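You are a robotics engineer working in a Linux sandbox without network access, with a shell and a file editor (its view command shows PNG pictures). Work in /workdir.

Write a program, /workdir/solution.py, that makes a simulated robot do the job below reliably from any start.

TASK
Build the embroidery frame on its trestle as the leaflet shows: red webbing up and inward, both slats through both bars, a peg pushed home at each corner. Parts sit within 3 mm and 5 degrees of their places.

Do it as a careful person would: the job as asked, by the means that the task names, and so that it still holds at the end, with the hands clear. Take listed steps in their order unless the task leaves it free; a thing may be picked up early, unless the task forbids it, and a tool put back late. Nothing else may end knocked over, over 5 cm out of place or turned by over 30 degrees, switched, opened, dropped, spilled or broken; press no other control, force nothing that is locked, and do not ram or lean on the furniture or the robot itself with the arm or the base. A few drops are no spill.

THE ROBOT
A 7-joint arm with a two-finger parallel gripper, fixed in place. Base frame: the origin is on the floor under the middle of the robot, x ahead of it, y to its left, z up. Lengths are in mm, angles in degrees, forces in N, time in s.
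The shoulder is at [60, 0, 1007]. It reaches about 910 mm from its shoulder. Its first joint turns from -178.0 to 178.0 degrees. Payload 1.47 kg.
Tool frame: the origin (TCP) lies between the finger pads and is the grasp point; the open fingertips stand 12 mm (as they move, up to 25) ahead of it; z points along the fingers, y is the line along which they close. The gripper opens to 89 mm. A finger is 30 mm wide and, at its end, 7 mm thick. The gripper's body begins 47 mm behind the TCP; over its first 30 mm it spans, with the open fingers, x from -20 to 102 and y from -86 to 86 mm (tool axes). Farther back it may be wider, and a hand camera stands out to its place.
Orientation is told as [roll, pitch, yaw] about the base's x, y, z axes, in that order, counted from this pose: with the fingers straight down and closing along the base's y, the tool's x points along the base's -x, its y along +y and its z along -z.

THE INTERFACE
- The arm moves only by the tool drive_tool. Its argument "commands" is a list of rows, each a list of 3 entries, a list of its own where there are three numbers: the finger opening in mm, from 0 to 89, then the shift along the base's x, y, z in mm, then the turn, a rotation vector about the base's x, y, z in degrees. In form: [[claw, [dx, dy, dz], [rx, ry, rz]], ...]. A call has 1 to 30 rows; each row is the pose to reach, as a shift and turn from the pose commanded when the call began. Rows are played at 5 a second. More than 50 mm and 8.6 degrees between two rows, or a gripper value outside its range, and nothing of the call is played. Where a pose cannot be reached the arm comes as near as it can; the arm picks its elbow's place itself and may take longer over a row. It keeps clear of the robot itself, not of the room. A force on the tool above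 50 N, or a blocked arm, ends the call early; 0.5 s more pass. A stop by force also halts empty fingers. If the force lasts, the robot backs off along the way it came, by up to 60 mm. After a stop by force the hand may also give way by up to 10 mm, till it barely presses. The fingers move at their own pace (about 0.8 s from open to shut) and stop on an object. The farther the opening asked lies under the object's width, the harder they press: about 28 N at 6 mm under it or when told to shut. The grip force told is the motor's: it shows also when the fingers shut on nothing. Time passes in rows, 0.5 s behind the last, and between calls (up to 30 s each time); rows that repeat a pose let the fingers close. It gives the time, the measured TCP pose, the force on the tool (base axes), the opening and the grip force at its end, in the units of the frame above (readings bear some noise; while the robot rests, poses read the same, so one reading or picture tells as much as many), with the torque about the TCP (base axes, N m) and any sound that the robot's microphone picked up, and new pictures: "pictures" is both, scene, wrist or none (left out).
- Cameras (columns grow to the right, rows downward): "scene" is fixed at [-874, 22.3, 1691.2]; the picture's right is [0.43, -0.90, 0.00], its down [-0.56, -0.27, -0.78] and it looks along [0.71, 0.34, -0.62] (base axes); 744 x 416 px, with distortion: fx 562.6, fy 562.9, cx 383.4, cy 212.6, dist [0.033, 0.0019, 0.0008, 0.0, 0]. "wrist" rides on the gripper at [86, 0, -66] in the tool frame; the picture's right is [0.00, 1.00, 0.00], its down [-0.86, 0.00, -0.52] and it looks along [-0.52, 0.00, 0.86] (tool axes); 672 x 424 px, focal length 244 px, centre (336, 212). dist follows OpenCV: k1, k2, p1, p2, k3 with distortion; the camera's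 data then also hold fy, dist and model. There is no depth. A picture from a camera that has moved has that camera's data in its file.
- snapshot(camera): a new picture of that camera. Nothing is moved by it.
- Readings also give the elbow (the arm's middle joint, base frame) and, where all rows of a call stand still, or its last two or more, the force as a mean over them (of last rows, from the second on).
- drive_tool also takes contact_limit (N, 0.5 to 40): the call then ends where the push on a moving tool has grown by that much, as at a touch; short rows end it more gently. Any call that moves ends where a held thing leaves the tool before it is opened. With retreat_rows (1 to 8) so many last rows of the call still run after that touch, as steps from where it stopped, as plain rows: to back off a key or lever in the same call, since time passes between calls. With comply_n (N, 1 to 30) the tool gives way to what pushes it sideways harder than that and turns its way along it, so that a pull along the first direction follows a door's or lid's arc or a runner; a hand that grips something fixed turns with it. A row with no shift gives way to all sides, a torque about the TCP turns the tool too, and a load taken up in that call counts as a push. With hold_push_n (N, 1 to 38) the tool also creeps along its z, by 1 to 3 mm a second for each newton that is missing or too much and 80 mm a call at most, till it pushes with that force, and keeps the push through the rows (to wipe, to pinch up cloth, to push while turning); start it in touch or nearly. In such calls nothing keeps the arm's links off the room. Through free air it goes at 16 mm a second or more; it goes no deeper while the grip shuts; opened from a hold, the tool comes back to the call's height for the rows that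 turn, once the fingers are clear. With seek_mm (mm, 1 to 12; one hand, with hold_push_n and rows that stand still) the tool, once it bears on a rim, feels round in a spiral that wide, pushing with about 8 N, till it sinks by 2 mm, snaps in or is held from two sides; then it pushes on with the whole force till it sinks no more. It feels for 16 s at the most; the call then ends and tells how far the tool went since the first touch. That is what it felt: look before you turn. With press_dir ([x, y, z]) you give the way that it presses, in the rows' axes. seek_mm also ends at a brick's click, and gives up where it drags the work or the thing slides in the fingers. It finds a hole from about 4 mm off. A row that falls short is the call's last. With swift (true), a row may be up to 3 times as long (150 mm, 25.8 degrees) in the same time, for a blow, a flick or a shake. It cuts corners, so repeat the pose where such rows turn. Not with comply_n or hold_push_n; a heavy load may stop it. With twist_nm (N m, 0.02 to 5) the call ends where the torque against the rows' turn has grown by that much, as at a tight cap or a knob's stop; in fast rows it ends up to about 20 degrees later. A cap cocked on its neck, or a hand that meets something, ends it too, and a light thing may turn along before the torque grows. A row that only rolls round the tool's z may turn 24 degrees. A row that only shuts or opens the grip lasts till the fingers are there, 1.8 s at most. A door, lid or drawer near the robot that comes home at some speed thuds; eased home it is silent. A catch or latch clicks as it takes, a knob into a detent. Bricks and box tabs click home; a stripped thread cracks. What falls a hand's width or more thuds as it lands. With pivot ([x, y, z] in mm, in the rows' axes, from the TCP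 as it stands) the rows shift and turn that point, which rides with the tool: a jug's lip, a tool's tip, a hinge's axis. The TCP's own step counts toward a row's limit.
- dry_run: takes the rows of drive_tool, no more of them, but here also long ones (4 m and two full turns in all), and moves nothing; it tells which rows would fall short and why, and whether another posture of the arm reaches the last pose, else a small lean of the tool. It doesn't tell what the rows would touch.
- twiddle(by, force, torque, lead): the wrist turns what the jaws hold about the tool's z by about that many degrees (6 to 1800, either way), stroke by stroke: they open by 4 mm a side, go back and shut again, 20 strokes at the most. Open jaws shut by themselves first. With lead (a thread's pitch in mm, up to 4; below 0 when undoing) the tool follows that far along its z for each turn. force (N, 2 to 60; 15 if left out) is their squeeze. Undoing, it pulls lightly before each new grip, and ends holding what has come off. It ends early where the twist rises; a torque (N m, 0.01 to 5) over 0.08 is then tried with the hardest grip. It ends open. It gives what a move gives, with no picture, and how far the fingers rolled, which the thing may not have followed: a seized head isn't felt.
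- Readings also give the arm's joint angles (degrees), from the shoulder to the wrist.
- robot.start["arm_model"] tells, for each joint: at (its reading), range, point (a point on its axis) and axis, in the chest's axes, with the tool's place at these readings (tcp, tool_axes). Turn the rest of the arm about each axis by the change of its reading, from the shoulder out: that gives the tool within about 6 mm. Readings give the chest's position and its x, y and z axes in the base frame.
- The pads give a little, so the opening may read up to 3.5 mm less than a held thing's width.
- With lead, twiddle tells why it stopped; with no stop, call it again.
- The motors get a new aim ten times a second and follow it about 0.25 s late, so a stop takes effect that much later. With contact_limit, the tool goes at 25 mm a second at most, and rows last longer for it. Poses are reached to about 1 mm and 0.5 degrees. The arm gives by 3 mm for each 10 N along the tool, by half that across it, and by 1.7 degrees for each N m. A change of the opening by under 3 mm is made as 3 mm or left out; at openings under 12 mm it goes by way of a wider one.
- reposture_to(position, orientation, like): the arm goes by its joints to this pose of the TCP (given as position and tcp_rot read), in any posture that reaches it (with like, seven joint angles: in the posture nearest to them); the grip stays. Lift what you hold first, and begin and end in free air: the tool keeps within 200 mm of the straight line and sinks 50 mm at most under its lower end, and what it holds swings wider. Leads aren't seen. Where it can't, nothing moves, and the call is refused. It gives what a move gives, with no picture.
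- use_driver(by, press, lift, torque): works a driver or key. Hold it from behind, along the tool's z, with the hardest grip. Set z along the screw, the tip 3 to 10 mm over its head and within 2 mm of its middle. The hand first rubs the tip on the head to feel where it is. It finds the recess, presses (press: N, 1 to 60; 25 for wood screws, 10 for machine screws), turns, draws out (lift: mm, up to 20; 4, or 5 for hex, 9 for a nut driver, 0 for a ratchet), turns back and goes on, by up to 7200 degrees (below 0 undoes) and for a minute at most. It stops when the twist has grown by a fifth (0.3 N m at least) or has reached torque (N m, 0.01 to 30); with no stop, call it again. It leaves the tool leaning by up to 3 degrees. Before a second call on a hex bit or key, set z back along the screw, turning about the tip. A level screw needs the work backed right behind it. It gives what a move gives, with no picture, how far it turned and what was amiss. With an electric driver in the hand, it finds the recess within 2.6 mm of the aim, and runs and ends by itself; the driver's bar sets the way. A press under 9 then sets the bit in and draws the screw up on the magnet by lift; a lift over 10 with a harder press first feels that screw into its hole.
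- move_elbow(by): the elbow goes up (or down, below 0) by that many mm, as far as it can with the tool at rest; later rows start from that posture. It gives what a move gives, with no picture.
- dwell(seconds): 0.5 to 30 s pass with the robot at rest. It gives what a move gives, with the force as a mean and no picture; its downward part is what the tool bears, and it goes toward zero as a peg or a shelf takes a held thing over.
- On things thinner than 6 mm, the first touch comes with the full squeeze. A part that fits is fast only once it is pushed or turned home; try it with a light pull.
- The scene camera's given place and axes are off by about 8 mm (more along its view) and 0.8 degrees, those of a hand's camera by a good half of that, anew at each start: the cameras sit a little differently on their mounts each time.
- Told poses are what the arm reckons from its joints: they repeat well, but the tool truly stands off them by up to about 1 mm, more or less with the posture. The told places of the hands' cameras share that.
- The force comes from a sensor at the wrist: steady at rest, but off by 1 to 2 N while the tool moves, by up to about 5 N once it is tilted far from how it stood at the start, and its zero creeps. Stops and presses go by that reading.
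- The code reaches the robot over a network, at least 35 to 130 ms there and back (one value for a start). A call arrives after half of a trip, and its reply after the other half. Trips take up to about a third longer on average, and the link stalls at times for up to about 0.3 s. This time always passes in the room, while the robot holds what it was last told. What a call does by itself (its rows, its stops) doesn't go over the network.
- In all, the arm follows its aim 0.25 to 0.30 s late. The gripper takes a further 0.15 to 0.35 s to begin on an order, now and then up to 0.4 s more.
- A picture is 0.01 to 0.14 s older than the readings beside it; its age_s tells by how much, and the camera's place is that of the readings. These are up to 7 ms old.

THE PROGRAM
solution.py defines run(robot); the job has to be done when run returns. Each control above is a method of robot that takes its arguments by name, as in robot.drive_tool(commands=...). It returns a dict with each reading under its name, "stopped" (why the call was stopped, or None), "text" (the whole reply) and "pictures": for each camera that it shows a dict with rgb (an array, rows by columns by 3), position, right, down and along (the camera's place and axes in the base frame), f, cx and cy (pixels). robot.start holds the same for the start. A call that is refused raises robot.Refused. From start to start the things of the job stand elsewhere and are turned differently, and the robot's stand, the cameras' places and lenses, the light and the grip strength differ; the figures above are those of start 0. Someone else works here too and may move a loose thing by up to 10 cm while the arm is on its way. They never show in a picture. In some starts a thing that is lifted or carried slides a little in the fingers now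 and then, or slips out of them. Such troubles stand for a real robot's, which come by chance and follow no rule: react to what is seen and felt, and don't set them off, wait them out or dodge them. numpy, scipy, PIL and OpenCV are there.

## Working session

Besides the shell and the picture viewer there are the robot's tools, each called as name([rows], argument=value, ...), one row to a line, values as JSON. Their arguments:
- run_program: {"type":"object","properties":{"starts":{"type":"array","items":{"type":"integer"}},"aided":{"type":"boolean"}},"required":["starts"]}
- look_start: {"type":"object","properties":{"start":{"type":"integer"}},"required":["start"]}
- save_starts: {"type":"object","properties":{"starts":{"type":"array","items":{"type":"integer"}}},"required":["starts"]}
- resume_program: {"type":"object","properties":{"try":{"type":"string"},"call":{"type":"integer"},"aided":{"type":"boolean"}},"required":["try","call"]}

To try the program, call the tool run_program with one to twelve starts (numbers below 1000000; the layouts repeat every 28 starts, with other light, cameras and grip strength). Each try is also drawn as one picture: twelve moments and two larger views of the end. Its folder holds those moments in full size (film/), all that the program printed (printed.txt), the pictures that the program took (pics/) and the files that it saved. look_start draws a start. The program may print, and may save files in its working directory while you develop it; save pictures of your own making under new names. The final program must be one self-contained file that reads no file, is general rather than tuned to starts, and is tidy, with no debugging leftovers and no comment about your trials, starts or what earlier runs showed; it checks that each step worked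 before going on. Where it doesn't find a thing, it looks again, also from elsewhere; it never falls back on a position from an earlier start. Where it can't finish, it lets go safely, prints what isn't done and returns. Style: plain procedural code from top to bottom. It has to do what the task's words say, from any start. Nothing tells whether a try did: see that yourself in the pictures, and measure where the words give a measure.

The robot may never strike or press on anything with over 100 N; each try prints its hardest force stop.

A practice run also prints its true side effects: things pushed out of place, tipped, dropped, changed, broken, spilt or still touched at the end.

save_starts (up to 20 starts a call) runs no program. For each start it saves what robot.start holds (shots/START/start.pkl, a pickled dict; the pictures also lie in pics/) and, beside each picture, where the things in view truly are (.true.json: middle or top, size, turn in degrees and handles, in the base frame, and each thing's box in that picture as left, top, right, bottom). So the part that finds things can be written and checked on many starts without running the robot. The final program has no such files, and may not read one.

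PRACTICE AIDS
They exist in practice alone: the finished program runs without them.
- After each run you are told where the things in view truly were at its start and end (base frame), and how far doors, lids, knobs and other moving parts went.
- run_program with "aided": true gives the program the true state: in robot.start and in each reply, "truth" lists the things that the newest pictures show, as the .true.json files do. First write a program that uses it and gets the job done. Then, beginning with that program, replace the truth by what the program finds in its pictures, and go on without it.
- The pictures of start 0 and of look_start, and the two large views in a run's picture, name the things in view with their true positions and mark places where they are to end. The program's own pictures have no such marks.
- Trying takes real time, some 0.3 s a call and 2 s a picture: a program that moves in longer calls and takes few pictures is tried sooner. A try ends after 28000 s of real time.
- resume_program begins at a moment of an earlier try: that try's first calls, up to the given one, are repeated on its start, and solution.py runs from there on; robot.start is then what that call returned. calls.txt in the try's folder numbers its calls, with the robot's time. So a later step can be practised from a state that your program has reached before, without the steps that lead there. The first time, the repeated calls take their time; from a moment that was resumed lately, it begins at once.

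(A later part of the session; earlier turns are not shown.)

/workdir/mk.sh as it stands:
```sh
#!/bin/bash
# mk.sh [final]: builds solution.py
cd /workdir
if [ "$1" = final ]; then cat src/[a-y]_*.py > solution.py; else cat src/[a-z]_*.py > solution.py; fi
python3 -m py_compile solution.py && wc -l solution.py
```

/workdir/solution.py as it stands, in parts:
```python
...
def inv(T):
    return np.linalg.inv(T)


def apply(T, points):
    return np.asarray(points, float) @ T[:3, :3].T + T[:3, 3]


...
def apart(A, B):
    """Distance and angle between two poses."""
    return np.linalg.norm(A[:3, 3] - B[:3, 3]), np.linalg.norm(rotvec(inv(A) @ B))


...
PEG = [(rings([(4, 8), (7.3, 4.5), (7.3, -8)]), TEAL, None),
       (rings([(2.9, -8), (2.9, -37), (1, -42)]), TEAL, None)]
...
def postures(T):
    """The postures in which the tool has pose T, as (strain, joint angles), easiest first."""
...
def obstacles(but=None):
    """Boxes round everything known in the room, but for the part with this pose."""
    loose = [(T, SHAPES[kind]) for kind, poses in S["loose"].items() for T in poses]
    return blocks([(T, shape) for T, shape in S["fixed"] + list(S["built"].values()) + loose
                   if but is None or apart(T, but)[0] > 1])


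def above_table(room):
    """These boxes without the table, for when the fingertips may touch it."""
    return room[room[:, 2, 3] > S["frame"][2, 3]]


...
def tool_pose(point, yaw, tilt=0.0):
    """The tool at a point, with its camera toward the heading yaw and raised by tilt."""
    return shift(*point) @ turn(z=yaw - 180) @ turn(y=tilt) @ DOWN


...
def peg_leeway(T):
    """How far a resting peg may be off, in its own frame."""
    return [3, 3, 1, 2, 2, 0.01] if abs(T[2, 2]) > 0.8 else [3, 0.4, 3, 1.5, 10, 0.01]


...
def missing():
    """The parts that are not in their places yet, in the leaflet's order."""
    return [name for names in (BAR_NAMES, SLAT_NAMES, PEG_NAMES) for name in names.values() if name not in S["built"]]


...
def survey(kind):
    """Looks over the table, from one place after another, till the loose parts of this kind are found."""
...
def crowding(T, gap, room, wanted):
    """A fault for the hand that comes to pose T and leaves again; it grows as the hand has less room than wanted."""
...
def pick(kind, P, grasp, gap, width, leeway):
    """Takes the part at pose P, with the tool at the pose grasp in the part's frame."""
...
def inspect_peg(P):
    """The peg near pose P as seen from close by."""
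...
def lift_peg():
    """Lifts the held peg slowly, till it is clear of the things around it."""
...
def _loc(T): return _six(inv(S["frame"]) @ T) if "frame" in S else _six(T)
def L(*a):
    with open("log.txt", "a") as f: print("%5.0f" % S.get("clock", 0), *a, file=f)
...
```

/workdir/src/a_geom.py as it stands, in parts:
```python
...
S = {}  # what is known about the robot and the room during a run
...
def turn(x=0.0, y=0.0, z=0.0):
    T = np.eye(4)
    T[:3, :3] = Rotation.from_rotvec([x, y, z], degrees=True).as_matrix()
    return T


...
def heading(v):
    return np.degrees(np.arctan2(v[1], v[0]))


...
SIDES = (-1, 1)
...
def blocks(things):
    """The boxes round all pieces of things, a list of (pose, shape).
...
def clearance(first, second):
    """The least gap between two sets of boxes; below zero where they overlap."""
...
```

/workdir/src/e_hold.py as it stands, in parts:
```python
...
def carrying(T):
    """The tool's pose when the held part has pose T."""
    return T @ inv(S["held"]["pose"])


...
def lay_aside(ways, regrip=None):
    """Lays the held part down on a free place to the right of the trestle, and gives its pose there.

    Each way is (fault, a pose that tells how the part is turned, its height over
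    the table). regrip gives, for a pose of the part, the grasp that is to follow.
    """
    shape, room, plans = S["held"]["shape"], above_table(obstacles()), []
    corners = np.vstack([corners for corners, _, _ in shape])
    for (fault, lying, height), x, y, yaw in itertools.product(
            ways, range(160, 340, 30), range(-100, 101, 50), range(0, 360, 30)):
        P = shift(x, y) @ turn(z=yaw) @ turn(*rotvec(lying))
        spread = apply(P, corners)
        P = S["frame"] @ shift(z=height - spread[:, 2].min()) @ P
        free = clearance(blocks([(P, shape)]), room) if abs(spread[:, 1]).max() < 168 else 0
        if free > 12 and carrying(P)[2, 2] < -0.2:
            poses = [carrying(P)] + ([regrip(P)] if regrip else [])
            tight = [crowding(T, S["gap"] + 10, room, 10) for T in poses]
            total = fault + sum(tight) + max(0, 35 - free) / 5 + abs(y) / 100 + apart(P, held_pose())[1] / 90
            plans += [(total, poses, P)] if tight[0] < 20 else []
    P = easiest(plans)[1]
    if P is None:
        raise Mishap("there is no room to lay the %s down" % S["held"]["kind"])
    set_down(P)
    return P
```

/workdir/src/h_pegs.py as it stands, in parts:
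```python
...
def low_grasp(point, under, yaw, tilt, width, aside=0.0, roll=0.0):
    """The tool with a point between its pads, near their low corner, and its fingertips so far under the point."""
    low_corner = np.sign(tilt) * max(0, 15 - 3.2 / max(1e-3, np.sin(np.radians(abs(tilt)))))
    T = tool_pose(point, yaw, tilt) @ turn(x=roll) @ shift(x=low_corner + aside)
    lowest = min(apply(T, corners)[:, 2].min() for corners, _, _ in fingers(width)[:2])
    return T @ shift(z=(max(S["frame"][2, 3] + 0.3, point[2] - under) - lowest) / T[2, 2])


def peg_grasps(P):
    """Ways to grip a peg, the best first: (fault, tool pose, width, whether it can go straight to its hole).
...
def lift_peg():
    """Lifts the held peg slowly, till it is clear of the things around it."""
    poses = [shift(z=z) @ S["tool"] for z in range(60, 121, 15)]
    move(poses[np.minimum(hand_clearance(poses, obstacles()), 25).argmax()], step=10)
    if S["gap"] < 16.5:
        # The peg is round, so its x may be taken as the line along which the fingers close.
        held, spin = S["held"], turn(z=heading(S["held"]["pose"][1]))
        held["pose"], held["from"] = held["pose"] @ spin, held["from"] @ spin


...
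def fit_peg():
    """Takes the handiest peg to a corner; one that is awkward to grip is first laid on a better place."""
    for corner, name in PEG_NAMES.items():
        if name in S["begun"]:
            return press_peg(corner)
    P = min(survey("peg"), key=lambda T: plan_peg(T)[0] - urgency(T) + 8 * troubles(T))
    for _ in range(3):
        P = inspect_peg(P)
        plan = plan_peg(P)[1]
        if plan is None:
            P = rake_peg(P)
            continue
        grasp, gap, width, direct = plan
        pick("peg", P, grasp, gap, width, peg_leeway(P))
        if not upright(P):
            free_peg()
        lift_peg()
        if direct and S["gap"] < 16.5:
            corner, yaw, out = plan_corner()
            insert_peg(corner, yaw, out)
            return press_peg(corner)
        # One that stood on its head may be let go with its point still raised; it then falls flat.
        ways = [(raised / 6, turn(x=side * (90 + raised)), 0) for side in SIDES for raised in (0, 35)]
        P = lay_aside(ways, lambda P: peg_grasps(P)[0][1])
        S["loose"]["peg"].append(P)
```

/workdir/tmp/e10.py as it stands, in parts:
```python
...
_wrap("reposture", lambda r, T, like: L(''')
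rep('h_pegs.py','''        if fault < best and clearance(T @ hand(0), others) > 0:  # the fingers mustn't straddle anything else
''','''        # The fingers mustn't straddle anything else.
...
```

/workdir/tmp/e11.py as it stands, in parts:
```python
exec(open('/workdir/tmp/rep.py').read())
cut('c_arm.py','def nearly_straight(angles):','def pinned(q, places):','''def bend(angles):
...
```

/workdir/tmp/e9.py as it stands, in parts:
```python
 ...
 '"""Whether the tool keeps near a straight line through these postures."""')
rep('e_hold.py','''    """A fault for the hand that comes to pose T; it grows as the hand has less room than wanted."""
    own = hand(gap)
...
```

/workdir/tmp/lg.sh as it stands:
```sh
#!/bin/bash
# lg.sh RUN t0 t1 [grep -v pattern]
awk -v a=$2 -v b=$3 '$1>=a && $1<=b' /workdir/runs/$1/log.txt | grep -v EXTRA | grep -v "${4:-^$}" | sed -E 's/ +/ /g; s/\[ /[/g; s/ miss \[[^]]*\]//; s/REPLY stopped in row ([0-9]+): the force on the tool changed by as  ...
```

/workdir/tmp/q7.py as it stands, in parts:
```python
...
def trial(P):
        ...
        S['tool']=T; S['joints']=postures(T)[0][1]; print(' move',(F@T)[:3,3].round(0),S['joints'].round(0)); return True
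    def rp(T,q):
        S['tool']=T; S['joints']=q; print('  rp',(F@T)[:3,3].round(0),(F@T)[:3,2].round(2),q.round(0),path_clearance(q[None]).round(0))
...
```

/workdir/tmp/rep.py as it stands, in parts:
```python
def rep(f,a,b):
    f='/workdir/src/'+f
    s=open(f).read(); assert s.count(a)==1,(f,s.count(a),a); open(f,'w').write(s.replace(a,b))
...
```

run_program(starts=[134,136,139,112,113,114,115,116,117,118,119,120], aided=true)

```text
start 134: the program ran to its end; ended at 741 s after 438 calls; force stops 0; side effects: none; picture: runs/042_start134/film.png
truly, at the start (base frame, mm): frame bar middle [201.0, 456.0, 755.0], turned 12.0 degrees; frame slat middle [-345.0, 484.0, 755.0], turned 78.0 degrees; frame bar middle [295.0, 525.0, 755.0], turned -4.0 degrees; frame slat middle [-282.0, 470.0, 755.0], turned 78.0 degrees; corner peg middle [338.0, 328.0, 747.0], turned -13.0 degrees; corner peg middle [471.0, 418.0, 747.0], turned -144.0 degrees; corner peg middle [458.0, 529.0, 747.0], turned 113.0 degrees; corner peg middle [462.0, 679.0, 747.0], turned 66.0 degrees; slat rest middle [-313.0, 477.0, 746.0], turned -12.0 degrees
truly, at the end (base frame, mm): frame bar middle [105.0, 486.0, 789.0], turned -180.0 degrees; frame slat middle [0.0, 586.0, 787.0], turned 180.0 degrees; frame bar middle [-106.0, 487.0, 789.0], turned 0.0 degrees; frame slat middle [0.0, 387.0, 787.0], turned 180.0 degrees; corner peg middle [110.0, 387.0, 793.0], turned -47.0 degrees; corner peg middle [110.0, 587.0, 793.0], turned -105.0 degrees; corner peg middle [-111.0, 587.0, 793.0], turned -73.0 degrees; corner peg middle [-110.0, 387.0, 793.0], turned -105.0 degrees; slat rest middle [-314.0, 477.0, 746.0], turned -12.0 degrees; leaflet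 middle [57.0, 824.0, 873.0], turned 10.0 degrees; corner peg block middle [380.0, 486.0, 755.0], turned 0.0 degrees
The frame is built.
calls 419 looks 85 cpu 94 []

start 136: the program ran to its end; ended at 838 s after 466 calls; force stops 0; side effects: none; picture: runs/042_start136/film.png
truly, at the start (base frame, mm): frame bar middle [235.0, 611.0, 755.0], turned -17.0 degrees; frame slat middle [-254.0, 594.0, 755.0], turned 104.0 degrees; frame bar middle [342.0, 565.0, 755.0], turned 0.0 degrees; frame slat middle [-192.0, 609.0, 755.0], turned 104.0 degrees; corner peg middle [493.0, 473.0, 747.0], turned -92.0 degrees; corner peg middle [500.0, 551.0, 747.0], turned 146.0 degrees; corner peg middle [392.0, 602.0, 747.0], turned -13.0 degrees; corner peg middle [472.0, 680.0, 747.0], turned -130.0 degrees; corner peg block middle [430.0, 586.0, 755.0], turned 0.0 degrees
truly, at the end (base frame, mm): frame bar middle [155.0, 586.0, 789.0], turned -180.0 degrees; frame slat middle [50.0, 687.0, 787.0], turned 0.0 degrees; frame bar middle [-56.0, 587.0, 789.0], turned 0.0 degrees; frame slat middle [50.0, 487.0, 787.0], turned -180.0 degrees; corner peg middle [160.0, 686.0, 793.0], turned -132.0 degrees; corner peg middle [-60.0, 686.0, 793.0], turned -119.0 degrees; corner peg middle [-60.0, 487.0, 793.0], turned -15.0 degrees; slat rest middle [-223.0, 602.0, 746.0], turned 14.0 degrees; leaflet middle [-3.0, 927.0, 873.0], turned -11.0 degrees; corner peg block middle [430.0, 586.0, 755.0], turned 0.0 degrees
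Trying again: the bar has slipped out of the fingers
Trying again: the bar is no longer where it was
The frame is built.
calls 467 looks 95 cpu 116 ['52', '65']

start 139: the program ran to its end; ended at 630 s after 371 calls; force stops 0; side effects: none; picture: runs/042_start139/film.png
truly, at the start (base frame, mm): frame bar middle [224.0, 396.0, 755.0], turned 10.0 degrees; frame slat middle [-283.0, 493.0, 755.0], turned 108.0 degrees; frame bar middle [331.0, 442.0, 755.0], turned -1.0 degrees; frame slat middle [-222.0, 512.0, 755.0], turned 108.0 degrees; corner peg middle [437.0, 278.0, 764.0], turned -54.0 degrees; corner peg middle [399.0, 360.0, 764.0], turned 91.0 degrees; corner peg middle [526.0, 472.0, 747.0], turned 138.0 degrees; corner peg middle [422.0, 489.0, 747.0], turned -116.0 degrees; corner peg block middle [427.0, 343.0, 755.0], turned -18.0 degrees
truly, at the end (base frame, mm): frame bar middle [-55.0, 436.0, 789.0], turned 0.0 degrees; frame slat middle [50.0, 536.0, 787.0], turned 180.0 degrees; frame bar middle [156.0, 436.0, 789.0], turned 180.0 degrees; frame slat middle [50.0, 336.0, 787.0], turned 0.0 degrees; corner peg middle [-60.0, 337.0, 793.0], turned 17.0 degrees; corner peg middle [160.0, 337.0, 793.0], turned 1.0 degrees; corner peg middle [-59.0, 537.0, 793.0], turned -60.0 degrees; corner peg middle [161.0, 536.0, 793.0], turned -95.0 degrees; leaflet middle [113.0, 745.0, 873.0], turned 5.0 degrees; slat rest middle [-252.0, 503.0, 746.0], turned 18.0 degrees; corner peg block middle [427.0, 343.0, 755.0], turned -18.0 degrees
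Trying again: the peg is no longer where it was
The frame is built.
calls 372 looks 82 cpu 57 ['537']

start 112: the program ran to its end; ended at 636 s after 381 calls; force stops 0; side effects: none; picture: runs/042_start112/film.png
truly, at the start (base frame, mm): frame bar middle [187.0, 530.0, 755.0], turned 4.0 degrees; frame slat middle [-263.0, 532.0, 755.0], turned 67.0 degrees; frame bar middle [290.0, 628.0, 755.0], turned -1.0 degrees; frame slat middle [-204.0, 506.0, 755.0], turned 67.0 degrees; corner peg middle [430.0, 416.0, 747.0], turned -147.0 degrees; corner peg middle [347.0, 453.0, 747.0], turned 6.0 degrees; corner peg middle [392.0, 664.0, 747.0], turned -79.0 degrees; corner peg middle [334.0, 502.0, 747.0], turned 138.0 degrees; corner peg block middle [380.0, 536.0, 755.0], turned 0.0 degrees
truly, at the end (base frame, mm): frame bar middle [-105.0, 537.0, 789.0], turned 0.0 degrees; frame slat middle [0.0, 637.0, 787.0], turned 0.0 degrees; frame bar middle [105.0, 536.0, 789.0], turned 180.0 degrees; frame slat middle [0.0, 437.0, 787.0], turned 180.0 degrees; corner peg middle [110.0, 637.0, 793.0], turned -119.0 degrees; corner peg middle [-110.0, 437.0, 793.0], turned -45.0 degrees; corner peg middle [-110.0, 636.0, 793.0], turned -128.0 degrees; corner peg middle [110.0, 437.0, 793.0], turned 149.0 degrees; slat rest middle [-234.0, 519.0, 746.0], turned -23.0 degrees; leaflet middle [5.0, 856.0, 873.0], turned 7.0 degrees; corner peg block middle [380.0, 536.0, 755.0], turned 0.0 degrees
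Trying again: the peg is no longer where it was
The frame is built.
calls 382 looks 81 cpu 56 ['331']

start 113: the program ran to its end; ended at 670 s after 396 calls; force stops 0; side effects: none; picture: runs/042_start113/film.png
truly, at the start (base frame, mm): frame bar middle [283.0, 521.0, 755.0], turned -2.0 degrees; frame slat middle [-234.0, 493.0, 755.0], turned 75.0 degrees; frame bar middle [381.0, 534.0, 755.0], turned -171.0 degrees; frame slat middle [-172.0, 477.0, 755.0], turned 75.0 degrees; corner peg middle [542.0, 399.0, 747.0], turned 143.0 degrees; corner peg middle [596.0, 419.0, 747.0], turned -11.0 degrees; corner peg middle [580.0, 470.0, 747.0], turned -86.0 degrees; corner peg middle [382.0, 752.0, 747.0], turned 32.0 degrees; leaflet middle [-16.0, 771.0, 873.0], turned 2.0 degrees; slat rest middle [-203.0, 485.0, 746.0], turned -15.0 degrees
truly, at the end (base frame, mm): frame bar middle [-5.0, 487.0, 789.0], turned 0.0 degrees; frame slat middle [101.0, 586.0, 787.0], turned 180.0 degrees; frame bar middle [206.0, 486.0, 789.0], turned 180.0 degrees; frame slat middle [100.0, 387.0, 787.0], turned 0.0 degrees; corner peg middle [211.0, 386.0, 793.0], turned -76.0 degrees; corner peg middle [211.0, 587.0, 793.0], turned 98.0 degrees; corner peg middle [-10.0, 586.0, 793.0], turned -90.0 degrees; corner peg middle [-10.0, 387.0, 793.0], turned 75.0 degrees; slat rest middle [-203.0, 485.0, 746.0], turned -15.0 degrees; leaflet middle [-16.0, 771.0, 873.0], turned 2.0 degrees; corner peg block middle [480.0, 486.0, 755.0], turned 0.0 degrees
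Trying again: the bar is no longer where it was
The frame is built.
calls 397 looks 84 cpu 61 ['42']

start 114: the program ran to its end; ended at 814 s after 442 calls; force stops 0; side effects: none; picture: runs/042_start114/film.png
truly, at the start (base frame, mm): frame bar middle [520.0, 350.0, 755.0], turned -60.0 degrees; frame slat middle [162.0, 624.0, 755.0], turned 58.0 degrees; frame bar middle [610.0, 278.0, 755.0], turned -44.0 degrees; frame slat middle [216.0, 590.0, 755.0], turned 58.0 degrees; corner peg middle [558.0, 44.0, 747.0], turned 71.0 degrees; corner peg middle [635.0, 236.0, 747.0], turned 131.0 degrees; corner peg middle [761.0, 270.0, 747.0], turned 66.0 degrees; corner peg middle [798.0, 168.0, 747.0], turned 70.0 degrees; corner peg block middle [648.0, 181.0, 755.0], turned -45.0 degrees
truly, at the end (base frame, mm): frame bar middle [304.0, 525.0, 789.0], turned -45.0 degrees; frame slat middle [450.0, 521.0, 787.0], turned -45.0 degrees; frame bar middle [454.0, 376.0, 789.0], turned 135.0 degrees; frame slat middle [308.0, 379.0, 787.0], turned 135.0 degrees; corner peg middle [527.0, 443.0, 793.0], turned -121.0 degrees; corner peg middle [372.0, 598.0, 793.0], turned 46.0 degrees; corner peg middle [230.0, 458.0, 793.0], turned 18.0 degrees; corner peg middle [387.0, 302.0, 793.0], turned -30.0 degrees; slat rest middle [189.0, 607.0, 746.0], turned -32.0 degrees; leaflet middle [498.0, 746.0, 873.0], turned -40.0 degrees; corner peg block middle [648.0, 181.0, 755.0], turned -45.0 degrees
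Trying again: the peg has slipped out of the fingers
Trying again: the peg is no longer where it was
The frame is built.
calls 443 looks 90 cpu 126 ['548', '579']

start 115: the program ran to its end; ended at 821 s after 451 calls; force stops 0; side effects: none; picture: runs/042_start115/film.png
truly, at the start (base frame, mm): frame bar middle [223.0, 584.0, 755.0], turned 3.0 degrees; frame slat middle [-251.0, 550.0, 755.0], turned 103.0 degrees; frame bar middle [286.0, 596.0, 755.0], turned 1.0 degrees; frame slat middle [-188.0, 564.0, 755.0], turned 103.0 degrees; corner peg middle [468.0, 581.0, 747.0], turned 110.0 degrees; corner peg middle [422.0, 532.0, 748.0], turned 172.0 degrees; corner peg middle [337.0, 651.0, 747.0], turned 177.0 degrees; corner peg middle [294.0, 799.0, 747.0], turned -2.0 degrees; corner peg block middle [380.0, 586.0, 755.0], turned 0.0 degrees
truly, at the end (base frame, mm): frame bar middle [-105.0, 587.0, 789.0], turned 0.0 degrees; frame slat middle [0.0, 687.0, 787.0], turned 0.0 degrees; frame bar middle [105.0, 586.0, 789.0], turned 180.0 degrees; frame slat middle [0.0, 486.0, 787.0], turned 180.0 degrees; corner peg middle [110.0, 687.0, 793.0], turned -75.0 degrees; corner peg middle [-110.0, 687.0, 793.0], turned -57.0 degrees; corner peg middle [-110.0, 487.0, 793.0], turned -102.0 degrees; corner peg middle [109.0, 487.0, 793.0], turned -63.0 degrees; slat rest middle [-220.0, 557.0, 746.0], turned 13.0 degrees; leaflet middle [-50.0, 885.0, 873.0], turned 9.0 degrees; corner peg block middle [381.0, 585.0, 755.0], turned 0.0 degrees
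The frame is built.
calls 452 looks 87 cpu 139 []

start 116: the program ran to its end; ended at 672 s after 389 calls; force stops 0; side effects: none; picture: runs/042_start116/film.png
truly, at the start (base frame, mm): frame bar middle [551.0, 337.0, 755.0], turned -56.0 degrees; frame slat middle [162.0, 636.0, 755.0], turned 62.0 degrees; frame bar middle [584.0, 245.0, 755.0], turned -45.0 degrees; frame slat middle [219.0, 606.0, 755.0], turned 62.0 degrees; corner peg middle [699.0, 50.0, 747.0], turned 53.0 degrees; corner peg middle [593.0, 185.0, 747.0], turned 135.0 degrees; corner peg middle [707.0, 170.0, 747.0], turned 119.0 degrees; corner peg middle [762.0, 306.0, 747.0], turned -153.0 degrees; corner peg block middle [653.0, 172.0, 755.0], turned -41.0 degrees
truly, at the end (base frame, mm): frame bar middle [454.0, 376.0, 789.0], turned 135.0 degrees; frame slat middle [450.0, 521.0, 787.0], turned -45.0 degrees; frame bar middle [305.0, 525.0, 789.0], turned -45.0 degrees; frame slat middle [308.0, 380.0, 787.0], turned 135.0 degrees; corner peg middle [372.0, 599.0, 793.0], turned 77.0 degrees; corner peg middle [527.0, 443.0, 793.0], turned -150.0 degrees; corner peg middle [231.0, 457.0, 793.0], turned 90.0 degrees; corner peg middle [387.0, 302.0, 793.0], turned -152.0 degrees; slat rest middle [190.0, 621.0, 746.0], turned -28.0 degrees; leaflet middle [517.0, 734.0, 873.0], turned -44.0 degrees; corner peg block middle [653.0, 172.0, 755.0], turned -41.0 degrees
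The frame is built.
calls 390 looks 80 cpu 89 []

start 117: the program ran to its end; ended at 674 s after 385 calls; force stops 0; side effects: none; picture: runs/042_start117/film.png
truly, at the start (base frame, mm): frame bar middle [554.0, 356.0, 755.0], turned -61.0 degrees; frame slat middle [167.0, 729.0, 755.0], turned 29.0 degrees; frame bar middle [584.0, 245.0, 755.0], turned -45.0 degrees; frame slat middle [198.0, 673.0, 755.0], turned 29.0 degrees; corner peg middle [572.0, 165.0, 747.0], turned -42.0 degrees; corner peg middle [586.0, 88.0, 770.0], turned -61.0 degrees; corner peg middle [668.0, 238.0, 747.0], turned 126.0 degrees; corner peg middle [777.0, 391.0, 747.0], turned -62.0 degrees; corner peg block middle [606.0, 99.0, 755.0], turned -61.0 degrees
truly, at the end (base frame, mm): frame bar middle [454.0, 376.0, 789.0], turned 135.0 degrees; frame slat middle [450.0, 521.0, 787.0], turned -45.0 degrees; frame bar middle [305.0, 525.0, 789.0], turned -45.0 degrees; frame slat middle [309.0, 379.0, 787.0], turned -45.0 degrees; corner peg middle [372.0, 599.0, 793.0], turned 72.0 degrees; corner peg middle [527.0, 443.0, 793.0], turned 1.0 degrees; corner peg middle [387.0, 302.0, 793.0], turned -83.0 degrees; corner peg middle [231.0, 457.0, 793.0], turned 127.0 degrees; slat rest middle [183.0, 701.0, 746.0], turned -61.0 degrees; leaflet middle [642.0, 693.0, 873.0], turned -55.0 degrees
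The frame is built.
calls 386 looks 79 cpu 85 []

start 118: the program ran to its end; ended at 706 s after 409 calls; force stops 0; side effects: none; picture: runs/042_start118/film.png
truly, at the start (base frame, mm): frame bar middle [584.0, 134.0, 755.0], turned -51.0 degrees; frame slat middle [257.0, 497.0, 755.0], turned 22.0 degrees; frame bar middle [654.0, 104.0, 755.0], turned -45.0 degrees; frame slat middle [281.0, 437.0, 755.0], turned 22.0 degrees; corner peg middle [671.0, -59.0, 747.0], turned -2.0 degrees; corner peg middle [612.0, -23.0, 747.0], turned 176.0 degrees; corner peg middle [848.0, 34.0, 747.0], turned -164.0 degrees; corner peg middle [755.0, 170.0, 747.0], turned -27.0 degrees; corner peg block middle [755.0, 87.0, 755.0], turned -48.0 degrees
truly, at the end (base frame, mm): frame bar middle [524.0, 234.0, 789.0], turned 135.0 degrees; frame slat middle [379.0, 238.0, 787.0], turned -45.0 degrees; frame bar middle [376.0, 383.0, 789.0], turned -45.0 degrees; frame slat middle [521.0, 379.0, 787.0], turned -45.0 degrees; corner peg middle [443.0, 458.0, 793.0], turned -135.0 degrees; corner peg middle [598.0, 301.0, 793.0], turned 178.0 degrees; corner peg middle [302.0, 316.0, 793.0], turned 78.0 degrees; corner peg middle [457.0, 160.0, 793.0], turned -15.0 degrees; slat rest middle [269.0, 467.0, 746.0], turned -68.0 degrees; leaflet middle [729.0, 460.0, 873.0], turned -36.0 degrees; corner peg block middle [755.0, 87.0, 755.0], turned -48.0 degrees
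Trying again: the peg is no longer where it was
The frame is built.
calls 410 looks 84 cpu 87 ['348']

start 119: the program ran to its end; ended at 609 s after 386 calls; force stops 0; side effects: none; picture: runs/042_start119/film.png
truly, at the start (base frame, mm): frame bar middle [323.0, 462.0, 755.0], turned 1.0 degrees; frame slat middle [-232.0, 463.0, 755.0], turned 114.0 degrees; frame bar middle [387.0, 433.0, 755.0], turned 1.0 degrees; frame slat middle [-173.0, 489.0, 755.0], turned 114.0 degrees; corner peg middle [578.0, 291.0, 747.0], turned 84.0 degrees; corner peg middle [464.0, 460.0, 770.0], turned 7.0 degrees; corner peg middle [539.0, 383.0, 747.0], turned 15.0 degrees; corner peg middle [586.0, 412.0, 747.0], turned -15.0 degrees
truly, at the end (base frame, mm): frame bar middle [-5.0, 436.0, 789.0], turned 0.0 degrees; frame slat middle [101.0, 536.0, 787.0], turned -180.0 degrees; frame bar middle [206.0, 436.0, 789.0], turned 180.0 degrees; frame slat middle [100.0, 336.0, 787.0], turned 0.0 degrees; corner peg middle [-10.0, 336.0, 793.0], turned -31.0 degrees; corner peg middle [211.0, 537.0, 793.0], turned 176.0 degrees; corner peg middle [211.0, 336.0, 793.0], turned -75.0 degrees; corner peg middle [-9.0, 536.0, 793.0], turned -71.0 degrees; slat rest middle [-202.0, 476.0, 746.0], turned 24.0 degrees; corner peg block middle [461.0, 482.0, 755.0], turned 7.0 degrees; leaflet middle [20.0, 791.0, 873.0], turned -1.0 degrees
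Trying again: the slat sticks in the first bar
The frame is built.
calls 387 looks 82 cpu 26 ['216']

start 120: the program ran to its end; ended at 778 s after 437 calls; force stops 0; side effects: none; picture: runs/042_start120/film.png
truly, at the start (base frame, mm): frame bar middle [483.0, 327.0, 755.0], turned -54.0 degrees; frame slat middle [112.0, 643.0, 755.0], turned 47.0 degrees; frame bar middle [586.0, 221.0, 755.0], turned -48.0 degrees; frame slat middle [159.0, 599.0, 755.0], turned 47.0 degrees; corner peg middle [598.0, 27.0, 747.0], turned -2.0 degrees; corner peg middle [705.0, 62.0, 747.0], turned 70.0 degrees; corner peg middle [655.0, 103.0, 747.0], turned 160.0 degrees; corner peg middle [735.0, 257.0, 747.0], turned -162.0 degrees; corner peg block middle [612.0, 146.0, 755.0], turned -45.0 degrees
truly, at the end (base frame, mm): frame bar middle [418.0, 340.0, 789.0], turned 135.0 degrees; frame slat middle [415.0, 486.0, 787.0], turned 135.0 degrees; frame bar middle [269.0, 489.0, 789.0], turned -45.0 degrees; frame slat middle [273.0, 344.0, 787.0], turned -45.0 degrees; corner peg middle [492.0, 408.0, 793.0], turned 46.0 degrees; corner peg middle [336.0, 564.0, 793.0], turned 30.0 degrees; corner peg middle [196.0, 422.0, 793.0], turned -5.0 degrees; corner peg middle [351.0, 267.0, 793.0], turned -31.0 degrees; slat rest middle [135.0, 622.0, 746.0], turned -43.0 degrees; leaflet middle [484.0, 729.0, 873.0], turned -47.0 degrees; corner peg block middle [612.0, 146.0, 755.0], turned -45.0 degrees
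Trying again: the bar is no longer where it was
The frame is built.
calls 438 looks 90 cpu 126 ['42']
```

```bash
cd /workdir && cat > tmp/e12.py <<'E'
exec(open('/workdir/tmp/rep.py').read())
rep('h_pegs.py','''        held, spin = S["held"], turn(z=heading(S["held"]["pose"][1]))
''','''        held, spin = S["held"], turn(z=(heading(S["held"]["pose"][1]) + 90) % 180 - 90)
''')
rep('h_pegs.py','''        ways = [(raised / 6, turn(x=side * (90 + raised)), 0) for side in SIDES for raised in (0, 35)]
        P = lay_aside(ways, lambda P: peg_grasps(P)[0][1])
''','''        ways = [(0, turn(x=90), 0)] + [(4, turn(x=125 * side), 0) for side in SIDES if P[2, 2] < -0.3]
        P = lay_aside(ways, lambda P: low_grasp(P[:3, 3], 10, heading(P[:3, 2]), -18, 15))
''')
rep('e_hold.py','''        free = clearance(blocks([(P, shape)]), room) if abs(spread[:, 1]).max() < 168 else 0
        if free > 12 and carrying(P)[2, 2] < -0.2:
''','''        possible = abs(spread[:, 1]).max() < 168 and carrying(P)[2, 2] < -0.2
        free = clearance(blocks([(P, shape)]), room) if possible else 0
        if free > 12:
''')
E
python3 tmp/e12.py; ./mk.sh; sed -i 's/    ways = \[(raised.*/    ways = [(0, turn(x=90), 0)] + [(4, turn(x=125 * side), 0) for side in SIDES if P[2, 2] < -0.3]/; s/lambda P: peg_grasps(P)\[0\]\[1\]/lambda P: low_grasp(P[:3, 3], 10, heading(P[:3, 2]), -18, 15)/; s/def rp(T,q):/def rp(q):\n        T=chain(q[None])[0][0]/' tmp/q7.py; python3 tmp/q7.py | grep -v "  rp"; W=190 tmp/lg.sh 042_start119 195 250 | grep -v "reposture\|fit trestle" | head -40
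```

```text
1864 solution.py
tri [253.1  15.8   5.9] axis [-0.01  0.   -1.  ]
plan 4.5 (27, 15, False) 0.2
tool [243.  21.  25.] [-0. -0. -1.]
 move [243.  21.  27.] [ 59.  29.  -1. 113.   1.  38. -94.]
 move [243.  21.  87.] [ 59.  23.  -1. 111.   0.  46. -94.]
 197 move True limit 4 [-335.9 37.86 34.41] [-0.07 0.31 0.44] F [0.5 0.2 -0.1] [96 35 29 107 -25 43 25]
 198 claw 0 24.1 F [0.5 0.4 0.2]
 198 PICKED slat 3
 200 move True [-335.08 37.2 123.91] [0.7 -0.7 -0.8] F [0.1 -0.3 -0.4] [92 26 34 105 -18 54 21]
 203 look 33 tool [-300.1 100.11 130.9 0.54 0.08 -0.65] gap 24.1
 203 fit slat [33] share 0.88 [-289.81 100.52 112.39 -0.05 -0.72 -0.69] moved [-0.2 0.37 -0.9 -0.16 -0.47 -0.39]
 204 move True [-296.4 99.54 67.09] [-0.35 0.09 0.45] F [0.5 0.1 -0.4] [94 36 25 98 -18 49 -53]
 205 move True [-296.4 99.24 66.59] [-0.41 -0.16 -0.07] F [0.2 0.1 -0.3] [94 36 25 98 -18 49 -53]
 206 look 34 tool [-296.4 99.24 66.69 0.64 0.98 0.05] gap 24.1
 206 fit slat [34] share 0.93 [-286.6 99.97 48.08 -0.01 0.31 0. ] moved [-0.2 0.16 0.06 -0.06 0.13 -0.01]
 207 move True [-290.1 98.82 66.58] [0.8 -0.44 0.03] F [0.6 0.4 -0.3] [94 36 25 98 -18 49 -54]
 207 move True [-291.2 98.22 66.18] [-0.35 0.02 -0.67] F [0.1 0. -0.3] [94 36 25 98 -18 49 -54]
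 211 move True limit 6 [-270.8 98.97 66.65] [0.09 0.75 0.47] F [-0.3 0.8 0. ] [92 34 25 101 -18 48 -56]
 216 TOUCH row 24
 216 move False limit 6 [-180. 99.34 66.62] [-36.99 0.36 -0.03] F [0. 1. 0.] [81 30 26 109 -17 45 -65]
 216 MISHAP the slat sticks in the first bar
 217 TOUCH row 2
 217 move False limit 3 [-180.2 99.34 66.12] [-0.11 -0.04 65.8 ] F [0. 0.6 0.2] [81 30 26 109 -17 45 -65]
 218 claw 34.1 34.0 F [0.3 0.1 0.2]
 220 move True [-180.28 98.58 150.32] [0.2 0.1 0. ] F [0.3 0.1 0.2] [78 22 30 105 -12 56 -68]
 221 claw 89 88.8 F [0.1 0.1 0.1]
 221 easiest 0.84 of 82
 224 look 35 tool [20.17 -54.06 178.84 16.3 27.88 -58.34] gap 88.8
 224 fit bar [35] share 0.68 [-110.26 -0.17 48.16 -0.15 0.12 0.07] moved [0.34 -0.29 0.37 -0.15 0.12 -0.02]
 224 out_of_place left bar 0.7819120331293004
 224 fit bar [35] share 0.75 [109.35 1.03 47.45 0.83 -0.14 -179.9 ] moved [0.05 -0.54 -0.33 0.09 0.53 0. ]
 224 out_of_place right bar 0.6912741150790307
 224 fit slat [35] share 0.68 [-0.7 -100.04 47.86 0. 0.1 0.31] moved [-0.26 -0.35 0.08 0. 0.1 0.21]
 224 out_of_place near slat 0.9079526420557258
 224 CHECK doubted []
 225 claw 89 88.8 F [-0.1 0.5 0.1]
 225 easiest 0.84 of 86
 227 look 36 tool [20.05 6.03 195.78 16.36 27.97 -58.33] gap 88.8
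 227 fit slat [36] share 0.89 [-169.53 98.59 46.62 -0.01 -1.69 1.02] moved [1.52 1.54 -1.38 -0.04 -1.69 -0.98]
 229 claw 34 34.3 F [0.4 0.2 -0.4]
 231 look 37 tool [-67.87 100.49 151.76 0.05 -1.72 0.95] gap 34.3
 231 fit slat [37] share 0.82 [-170.64 99.39 46.83 -0.01 -1.9 0.7 ] moved [-1.08 0.82 0.24 -0.01 -0.21 -0.32]
 234 move True limit 4 [-68.35 99.72 99.66] [0.34 -0.9 -0.48] F [0.4 0.1 0.1] [91 21 3 111 -4 48 -85]
 235 look 38 tool [-68.15 100.22 100.16 0.05 -1.72 0.95] gap 34.3
 235 fit slat [38] share 1.00 [-170.4 99.4 46.85 -0.01 -1.92 0.78] moved [0.24 0. 0.01 0. -0.02 0.08]Traceback (most recent call last):
  File "/workdir/tmp/q7.py", line 27, in <module>
    trial(triangulate_peg(v,P))
    ~~~~~^^^^^^^^^^^^^^^^^^^^^^
  File "/workdir/tmp/q7.py", line 21, in trial
    G=lay_aside(ways, lambda P: low_grasp(P[:3, 3], 10, heading(P[:3, 2]), -18, 15)); print('laid',(F@G)[:3,3].round(0),(F@G)[:3,2].round(2),'tool',(F@carrying(G))[:3,2].round(2),(F@carrying(G))[:3,0].round(2),round(time.time()-t,1))
  File "all", line 1094, in lay_aside
  File "all", line 1065, in set_down
  File "all", line 625, in travel
  File "all", line 616, in try_travel
  File "all", line 598, in go_by_joints
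KeyError: 'robot'
```

```bash
cd /workdir && sed -i '1a S["robot"]=type("R",(),{"Refused":KeyError})' tmp/q7.py && python3 tmp/q7.py | grep -v "  rp"; cat > tmp/exp_up.py <<'E'

_next = next_step
_done = [0]
def next_step():
    if missing()[0].endswith("peg") and _done[0] < 2:
        _done[0] += 1
        pegs = [T for T in survey("peg") if abs(T[2, 2]) < 0.2 and all(apart(T, o)[0] > 20 for o in S.setdefault("stood", []))]
        P = inspect_peg(min(pegs, key=lambda T: np.linalg.norm(T[:2, 3])))
        room = np.vstack([above_table(obstacles(but=P)), blocks([(P, PEG)])])
        T = tool_pose(apply(P, [0, 0, -31]), heading(P[:3, 2]) + 180, -20)
        T = low_grasp(apply(P, [0, 0, -31]), 6.5, heading(P[:3, 2]) + 180, -20, 6)
        if crowding(T, 18, room, 3) < 10 and postures(T):
            pick("peg", P, inv(P) @ T, 18, 6, peg_leeway(P)); lift_peg()
            G = lay_aside([(0, turn(x=180), 0)]); S["stood"].append(G); L("STOOD", _loc(G))
        return
    return _next()
E
./mk.sh; cat tmp/exp_up.py >> solution.py
```

```text
tri [253.1  15.8   5.9] axis [-0.01  0.   -1.  ]
plan 4.5 (27, 15, False) 0.2
tool [243.  21.  25.] [-0. -0. -1.]
 move [243.  21.  27.] [ 59.  29.  -1. 113.   1.  38. -94.]
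 move [243.  21.  87.] [ 59.  23.  -1. 111.   0.  46. -94.]
 move [254. -58.  43.] [  29.   26.    4.  127.   73.   57. -147.]
 move [254. -58.  27.] [  29.   29.    4.  126.   74.   56. -149.]
laid [250. -50.   9.] [-0.41  0.71 -0.57] tool [-0.41  0.7  -0.58] [-0.29  0.5   0.81] 2.0
tri [280.7  38.6   8.1] axis [ 0. -0. -1.]
plan 0.2 (27, 15, np.False_) 0.1
tool [283.  38.  30.] [-0.29  0.11 -0.95]
 move [283.  38.  32.] [19. 42.  3. 91. 21. 50. 74.]
 move [283.  38.  92.] [19. 36.  3. 90. 20. 56. 76.]
 move [236.   8.  38.] [ 46.  46.  -5.  84. -31.  71. 133.]
 move [236.   8.  22.] [ 45.  48.  -4.  84. -31.  69. 134.]
laid [250.   0.   9.] [ 0.71 -0.41 -0.57] tool [ 0.52 -0.3  -0.8 ] [ 0.69 -0.4   0.6 ] 3.6
1864 solution.py
```

run_program(starts=[121,123,124,127], aided=true)

```text
start 121: the program ran to its end; ended at 757 s after 470 calls; force stops 0; side effects: none; picture: runs/043_start121/film.png
truly, at the start (base frame, mm): frame bar middle [553.0, 337.0, 755.0], turned -49.0 degrees; frame slat middle [156.0, 663.0, 755.0], turned 52.0 degrees; frame bar middle [592.0, 249.0, 755.0], turned -47.0 degrees; frame slat middle [206.0, 623.0, 755.0], turned 52.0 degrees; corner peg middle [616.0, 63.0, 747.0], turned 91.0 degrees; corner peg middle [761.0, 145.0, 747.0], turned -29.0 degrees; corner peg middle [708.0, 261.0, 770.0], turned -49.0 degrees; corner peg middle [817.0, 314.0, 747.0], turned 13.0 degrees; corner peg block middle [691.0, 246.0, 755.0], turned -49.0 degrees
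truly, at the end (base frame, mm): frame bar middle [454.0, 375.0, 789.0], turned 135.0 degrees; frame slat middle [450.0, 521.0, 787.0], turned 135.0 degrees; frame bar middle [305.0, 525.0, 789.0], turned -45.0 degrees; frame slat middle [309.0, 380.0, 787.0], turned -45.0 degrees; corner peg middle [528.0, 443.0, 793.0], turned 105.0 degrees; corner peg middle [386.0, 302.0, 793.0], turned -128.0 degrees; corner peg middle [372.0, 598.0, 793.0], turned -16.0 degrees; corner peg middle [232.0, 457.0, 793.0], turned 90.0 degrees; slat rest middle [181.0, 643.0, 746.0], turned -38.0 degrees; leaflet middle [695.0, 637.0, 873.0], turned -45.0 degrees; corner peg block middle [692.0, 245.0, 755.0], turned -48.0 degrees
Trying again: the bar is no longer where it was
The frame is built.
calls 471 looks 94 cpu 38 ['84']

start 123: the program ran to its end; ended at 765 s after 445 calls; force stops 0; side effects: none; picture: runs/043_start123/film.png
truly, at the start (base frame, mm): frame bar middle [298.0, 527.0, 755.0], turned -175.0 degrees; frame slat middle [-152.0, 531.0, 755.0], turned 99.0 degrees; frame bar middle [403.0, 538.0, 755.0], turned 174.0 degrees; frame slat middle [-89.0, 540.0, 755.0], turned 99.0 degrees; corner peg middle [531.0, 393.0, 747.0], turned -59.0 degrees; corner peg middle [537.0, 476.0, 747.0], turned 175.0 degrees; corner peg middle [537.0, 649.0, 747.0], turned -102.0 degrees; corner peg middle [588.0, 510.0, 747.0], turned -56.0 degrees; corner peg block middle [480.0, 536.0, 755.0], turned 0.0 degrees
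truly, at the end (base frame, mm): frame bar middle [206.0, 536.0, 789.0], turned -180.0 degrees; frame slat middle [101.0, 637.0, 787.0], turned 180.0 degrees; frame bar middle [-5.0, 536.0, 789.0], turned 0.0 degrees; frame slat middle [101.0, 436.0, 787.0], turned 180.0 degrees; corner peg middle [211.0, 437.0, 793.0], turned -87.0 degrees; corner peg middle [-9.0, 637.0, 793.0], turned -123.0 degrees; corner peg middle [-10.0, 437.0, 793.0], turned -15.0 degrees; corner peg middle [210.0, 636.0, 793.0], turned 87.0 degrees; slat rest middle [-120.0, 535.0, 746.0], turned 9.0 degrees; leaflet middle [109.0, 859.0, 873.0], turned -1.0 degrees; corner peg block middle [480.0, 536.0, 755.0], turned 0.0 degrees
Trying again: the bar is no longer where it was
Trying again: the arm finds no clear way
Trying again: the arm finds no clear way
The frame is built.
calls 446 looks 96 cpu 37 ['83', '321', '355']

start 124: the program ran to its end; ended at 817 s after 478 calls; force stops 0; side effects: none; picture: runs/043_start124/film.png
truly, at the start (base frame, mm): frame bar middle [209.0, 581.0, 755.0], turned -10.0 degrees; frame slat middle [-285.0, 566.0, 755.0], turned 97.0 degrees; frame bar middle [290.0, 586.0, 755.0], turned 0.0 degrees; frame slat middle [-221.0, 574.0, 755.0], turned 97.0 degrees; corner peg middle [358.0, 443.0, 747.0], turned 39.0 degrees; corner peg middle [345.0, 549.0, 747.0], turned -172.0 degrees; corner peg middle [334.0, 620.0, 747.0], turned 179.0 degrees; corner peg middle [459.0, 634.0, 747.0], turned -176.0 degrees; slat rest middle [-253.0, 570.0, 746.0], turned 7.0 degrees
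truly, at the end (base frame, mm): frame bar middle [105.0, 586.0, 789.0], turned -180.0 degrees; frame slat middle [0.0, 687.0, 787.0], turned 0.0 degrees; frame bar middle [-105.0, 587.0, 789.0], turned 0.0 degrees; frame slat middle [0.0, 487.0, 787.0], turned 0.0 degrees; corner peg middle [110.0, 487.0, 793.0], turned 30.0 degrees; corner peg middle [-110.0, 487.0, 793.0], turned -107.0 degrees; corner peg middle [-109.0, 687.0, 793.0], turned -66.0 degrees; corner peg middle [110.0, 687.0, 793.0], turned -135.0 degrees; slat rest middle [-253.0, 570.0, 746.0], turned 7.0 degrees; leaflet middle [-104.0, 894.0, 873.0], turned -10.0 degrees; corner peg block middle [380.0, 586.0, 755.0], turned 0.0 degrees
Trying again: the bar is no longer where it was
The frame is built.
calls 479 looks 98 cpu 39 ['83']

start 127: the program ran to its end; ended at 919 s after 544 calls; force stops 0; side effects: none; picture: runs/043_start127/film.png
truly, at the start (base frame, mm): frame bar middle [549.0, 376.0, 755.0], turned -60.0 degrees; frame slat middle [240.0, 645.0, 755.0], turned 57.0 degrees; frame bar middle [584.0, 231.0, 755.0], turned -46.0 degrees; frame slat middle [294.0, 610.0, 755.0], turned 57.0 degrees; corner peg middle [589.0, 6.0, 747.0], turned 9.0 degrees; corner peg middle [669.0, 79.0, 747.0], turned 19.0 degrees; corner peg middle [800.0, 214.0, 747.0], turned -25.0 degrees; corner peg middle [708.0, 391.0, 747.0], turned 145.0 degrees
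truly, at the end (base frame, mm): frame bar middle [304.0, 525.0, 789.0], turned -45.0 degrees; frame slat middle [450.0, 521.0, 787.0], turned 135.0 degrees; frame bar middle [454.0, 376.0, 789.0], turned 135.0 degrees; frame slat middle [308.0, 379.0, 787.0], turned 135.0 degrees; corner peg middle [387.0, 302.0, 793.0], turned 119.0 degrees; corner peg middle [231.0, 457.0, 793.0], turned -145.0 degrees; corner peg middle [528.0, 443.0, 793.0], turned -150.0 degrees; corner peg middle [372.0, 598.0, 793.0], turned -152.0 degrees; slat rest middle [267.0, 628.0, 746.0], turned -33.0 degrees; leaflet middle [705.0, 617.0, 873.0], turned -40.0 degrees; corner peg block middle [648.0, 181.0, 755.0], turned -45.0 degrees
Trying again: the bar has slipped out of the fingers
Trying again: the bar has slipped out of the fingers
Trying again: the bar has slipped out of the fingers
Trying again: the peg has slipped out of the fingers
Trying again: the peg is no longer where it was
The frame is built.
calls 545 looks 124 cpu 44 ['50', '76', '223', '482', '519']
```

```bash
cd /workdir && for s in 121 123 124 127; do echo == $s; grep "STOOD\|triangulated\|MISHAP\|PICKED peg" runs/043_start$s/log.txt | sed -E 's/ +/ /g' | cut -c1-150; done; W=200 tmp/lg.sh 043_start123 295 325 | grep -v " fit " | head -24
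```

```text
== 121
 84 MISHAP the bar is no longer where it was
 318 PICKED peg 1
 342 STOOD [190. 0. 8. 127.28 127.28 0. ]
 375 PICKED peg 2
 442 triangulated [190.65 1.66 7.51 85.8 -32.01 -32. ] [189.84 0.71 8.32 166.12 68.66 -0.1 ]
 458 PICKED peg 3
 497 PICKED peg 4
 575 PICKED peg 5
 656 PICKED peg 6
 702 PICKED peg 7
== 123
 83 MISHAP the bar is no longer where it was
 321 MISHAP the arm finds no clear way
 344 triangulated [ 417.38 -150.75 7.27 81.25 -45.82 -45.82] [ 417.25 -151.03 9.29 87.02 -48.01 -43.79]
 355 MISHAP the arm finds no clear way
 389 PICKED peg 1
 477 PICKED peg 2
 518 PICKED peg 3
 587 PICKED peg 4
 634 PICKED peg 5
 696 triangulated [ 417.5 -150.96 7.27 81.21 -45.81 -45.84] [ 417.56 -151.08 7.4 81.86 -46.3 -45.71]
 713 PICKED peg 6
== 124
 83 MISHAP the bar is no longer where it was
 313 PICKED peg 1
 338 STOOD [190. 0. 8. 155.88 90. 0. ]
 372 PICKED peg 2
 416 PICKED peg 3
 484 PICKED peg 4
 521 PICKED peg 5
 582 triangulated [190.48 1.17 7.53 86.46 -29.32 -29.25] [189.84 0.16 8.22 -55.56 170.95 0.42]
 595 PICKED peg 6
 643 PICKED peg 7
 726 PICKED peg 8
 767 PICKED peg 9
== 127
 50 MISHAP the bar has slipped out of the fingers
 76 MISHAP the bar has slipped out of the fingers
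 223 MISHAP the bar has slipped out of the fingers
 477 PICKED peg 1
 482 MISHAP the peg has slipped out of the fingers
 519 MISHAP the peg is no longer where it was
 552 PICKED peg 2
 630 PICKED peg 3
 675 PICKED peg 4
 744 PICKED peg 5
 785 PICKED peg 6
 863 PICKED peg 7
 297 move True limit 6 [67.01 99.16 64.77] [-0.14 -0.1 0.17] F [-0.2 0.2 0.3] [79 44 2 80 -1 55 -98]
 298 look 48 tool [66.61 99.16 64.77 0.26 -0.16 -0.16] gap 24.0
 299 claw 34 34.1 F [-0.3 0.2 0.2]
 301 move True [66.68 99.12 149.77] [0. -0.2 -0.1] F [-0.4 0.1 0. ] [78 38 3 76 -2 66 -98]
 302 look 49 tool [66.78 99.12 150.27 0.26 -0.16 -0.16] gap 34.1
 303 claw 89 88.9 F [-0.4 0.1 0.3]
 303 easiest 0.04 of 90
 305 reposture [329.38 -99.72 277.93] [50 4 -7 113 32 46 -66] like off 8.0
 306 look 50 tool [329.48 -99.42 277.93 24.24 24.28 -87.67] gap 88.9
 306 find_parts ('block',) [[381, 1, 14, 0, 0, 0]]
 306 find_pegs () [[475, -34, 7, 82, -43, -43], [420, 117, 7, 63, -78, -78], [438, -43, 7, 5, 125, 125], [418, -151, 7, 82, -45, -45]]
 307 claw 89 88.9 F [-0.2 0.5 0. ]
 307 easiest 1.54 of 90
 309 reposture [404.16 -188.68 95.64] [68 22 -33 123 71 29 -93] like off 3.0
 310 look 51 tool [404.06 -188.58 95.64 29.6 20.66 -106.57] gap 88.9
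 310 find_pegs () [[474, -34, 7, 82, -44, -44], [438, -42, 7, 5, 125, 125], [417, -151, 7, 81, -46, -46]]
 312 claw 18 17.6 F [0. 0.2 0.2]
 312 NO JOINT WAY [445.42 -133.83 113.84 165.87 46.1 -29.33]
 312 GO_STRAIGHT False
 321 move True limit 10 [338.35 -239.78 307.33] [0.14 0.54 0.2 ] F [0.1 0.2 0.2] [67 -21 -32 132 10 41 -42]
 321 GO_STRAIGHT True
 321 NO JOINT WAY [445.42 -133.83 113.84 165.87 46.1 -29.33]
 321 GO_STRAIGHT False
 321 MISHAP the arm finds no clear way
```

```bash
cd /workdir && cp -r src src_043 && cat mk.sh && cat tmp/pre.json tmp/drops.json; ls tmp/resume.txt; wc -l src/*; ./mk.sh final && wc solution.py
```

```text
#!/bin/bash
# mk.sh [final]: builds solution.py
cd /workdir
if [ "$1" = final ]; then cat src/[a-y]_*.py > solution.py; else cat src/[a-z]_*.py > solution.py; fi
python3 -m py_compile solution.py && wc -l solution.py
{}
{}
  153 src/a_geom.py
  269 src/b_see.py
  267 src/c_arm.py
  264 src/d_find.py
  142 src/e_hold.py
   87 src/f_bars.py
  161 src/g_slats.py
  314 src/h_pegs.py
   89 src/y_run.py
  118 src/z_debug.py
 1864 total
1746 solution.py
 1746 11422 81715 solution.pyls: cannot access 'tmp/resume.txt': No such file or directory
```

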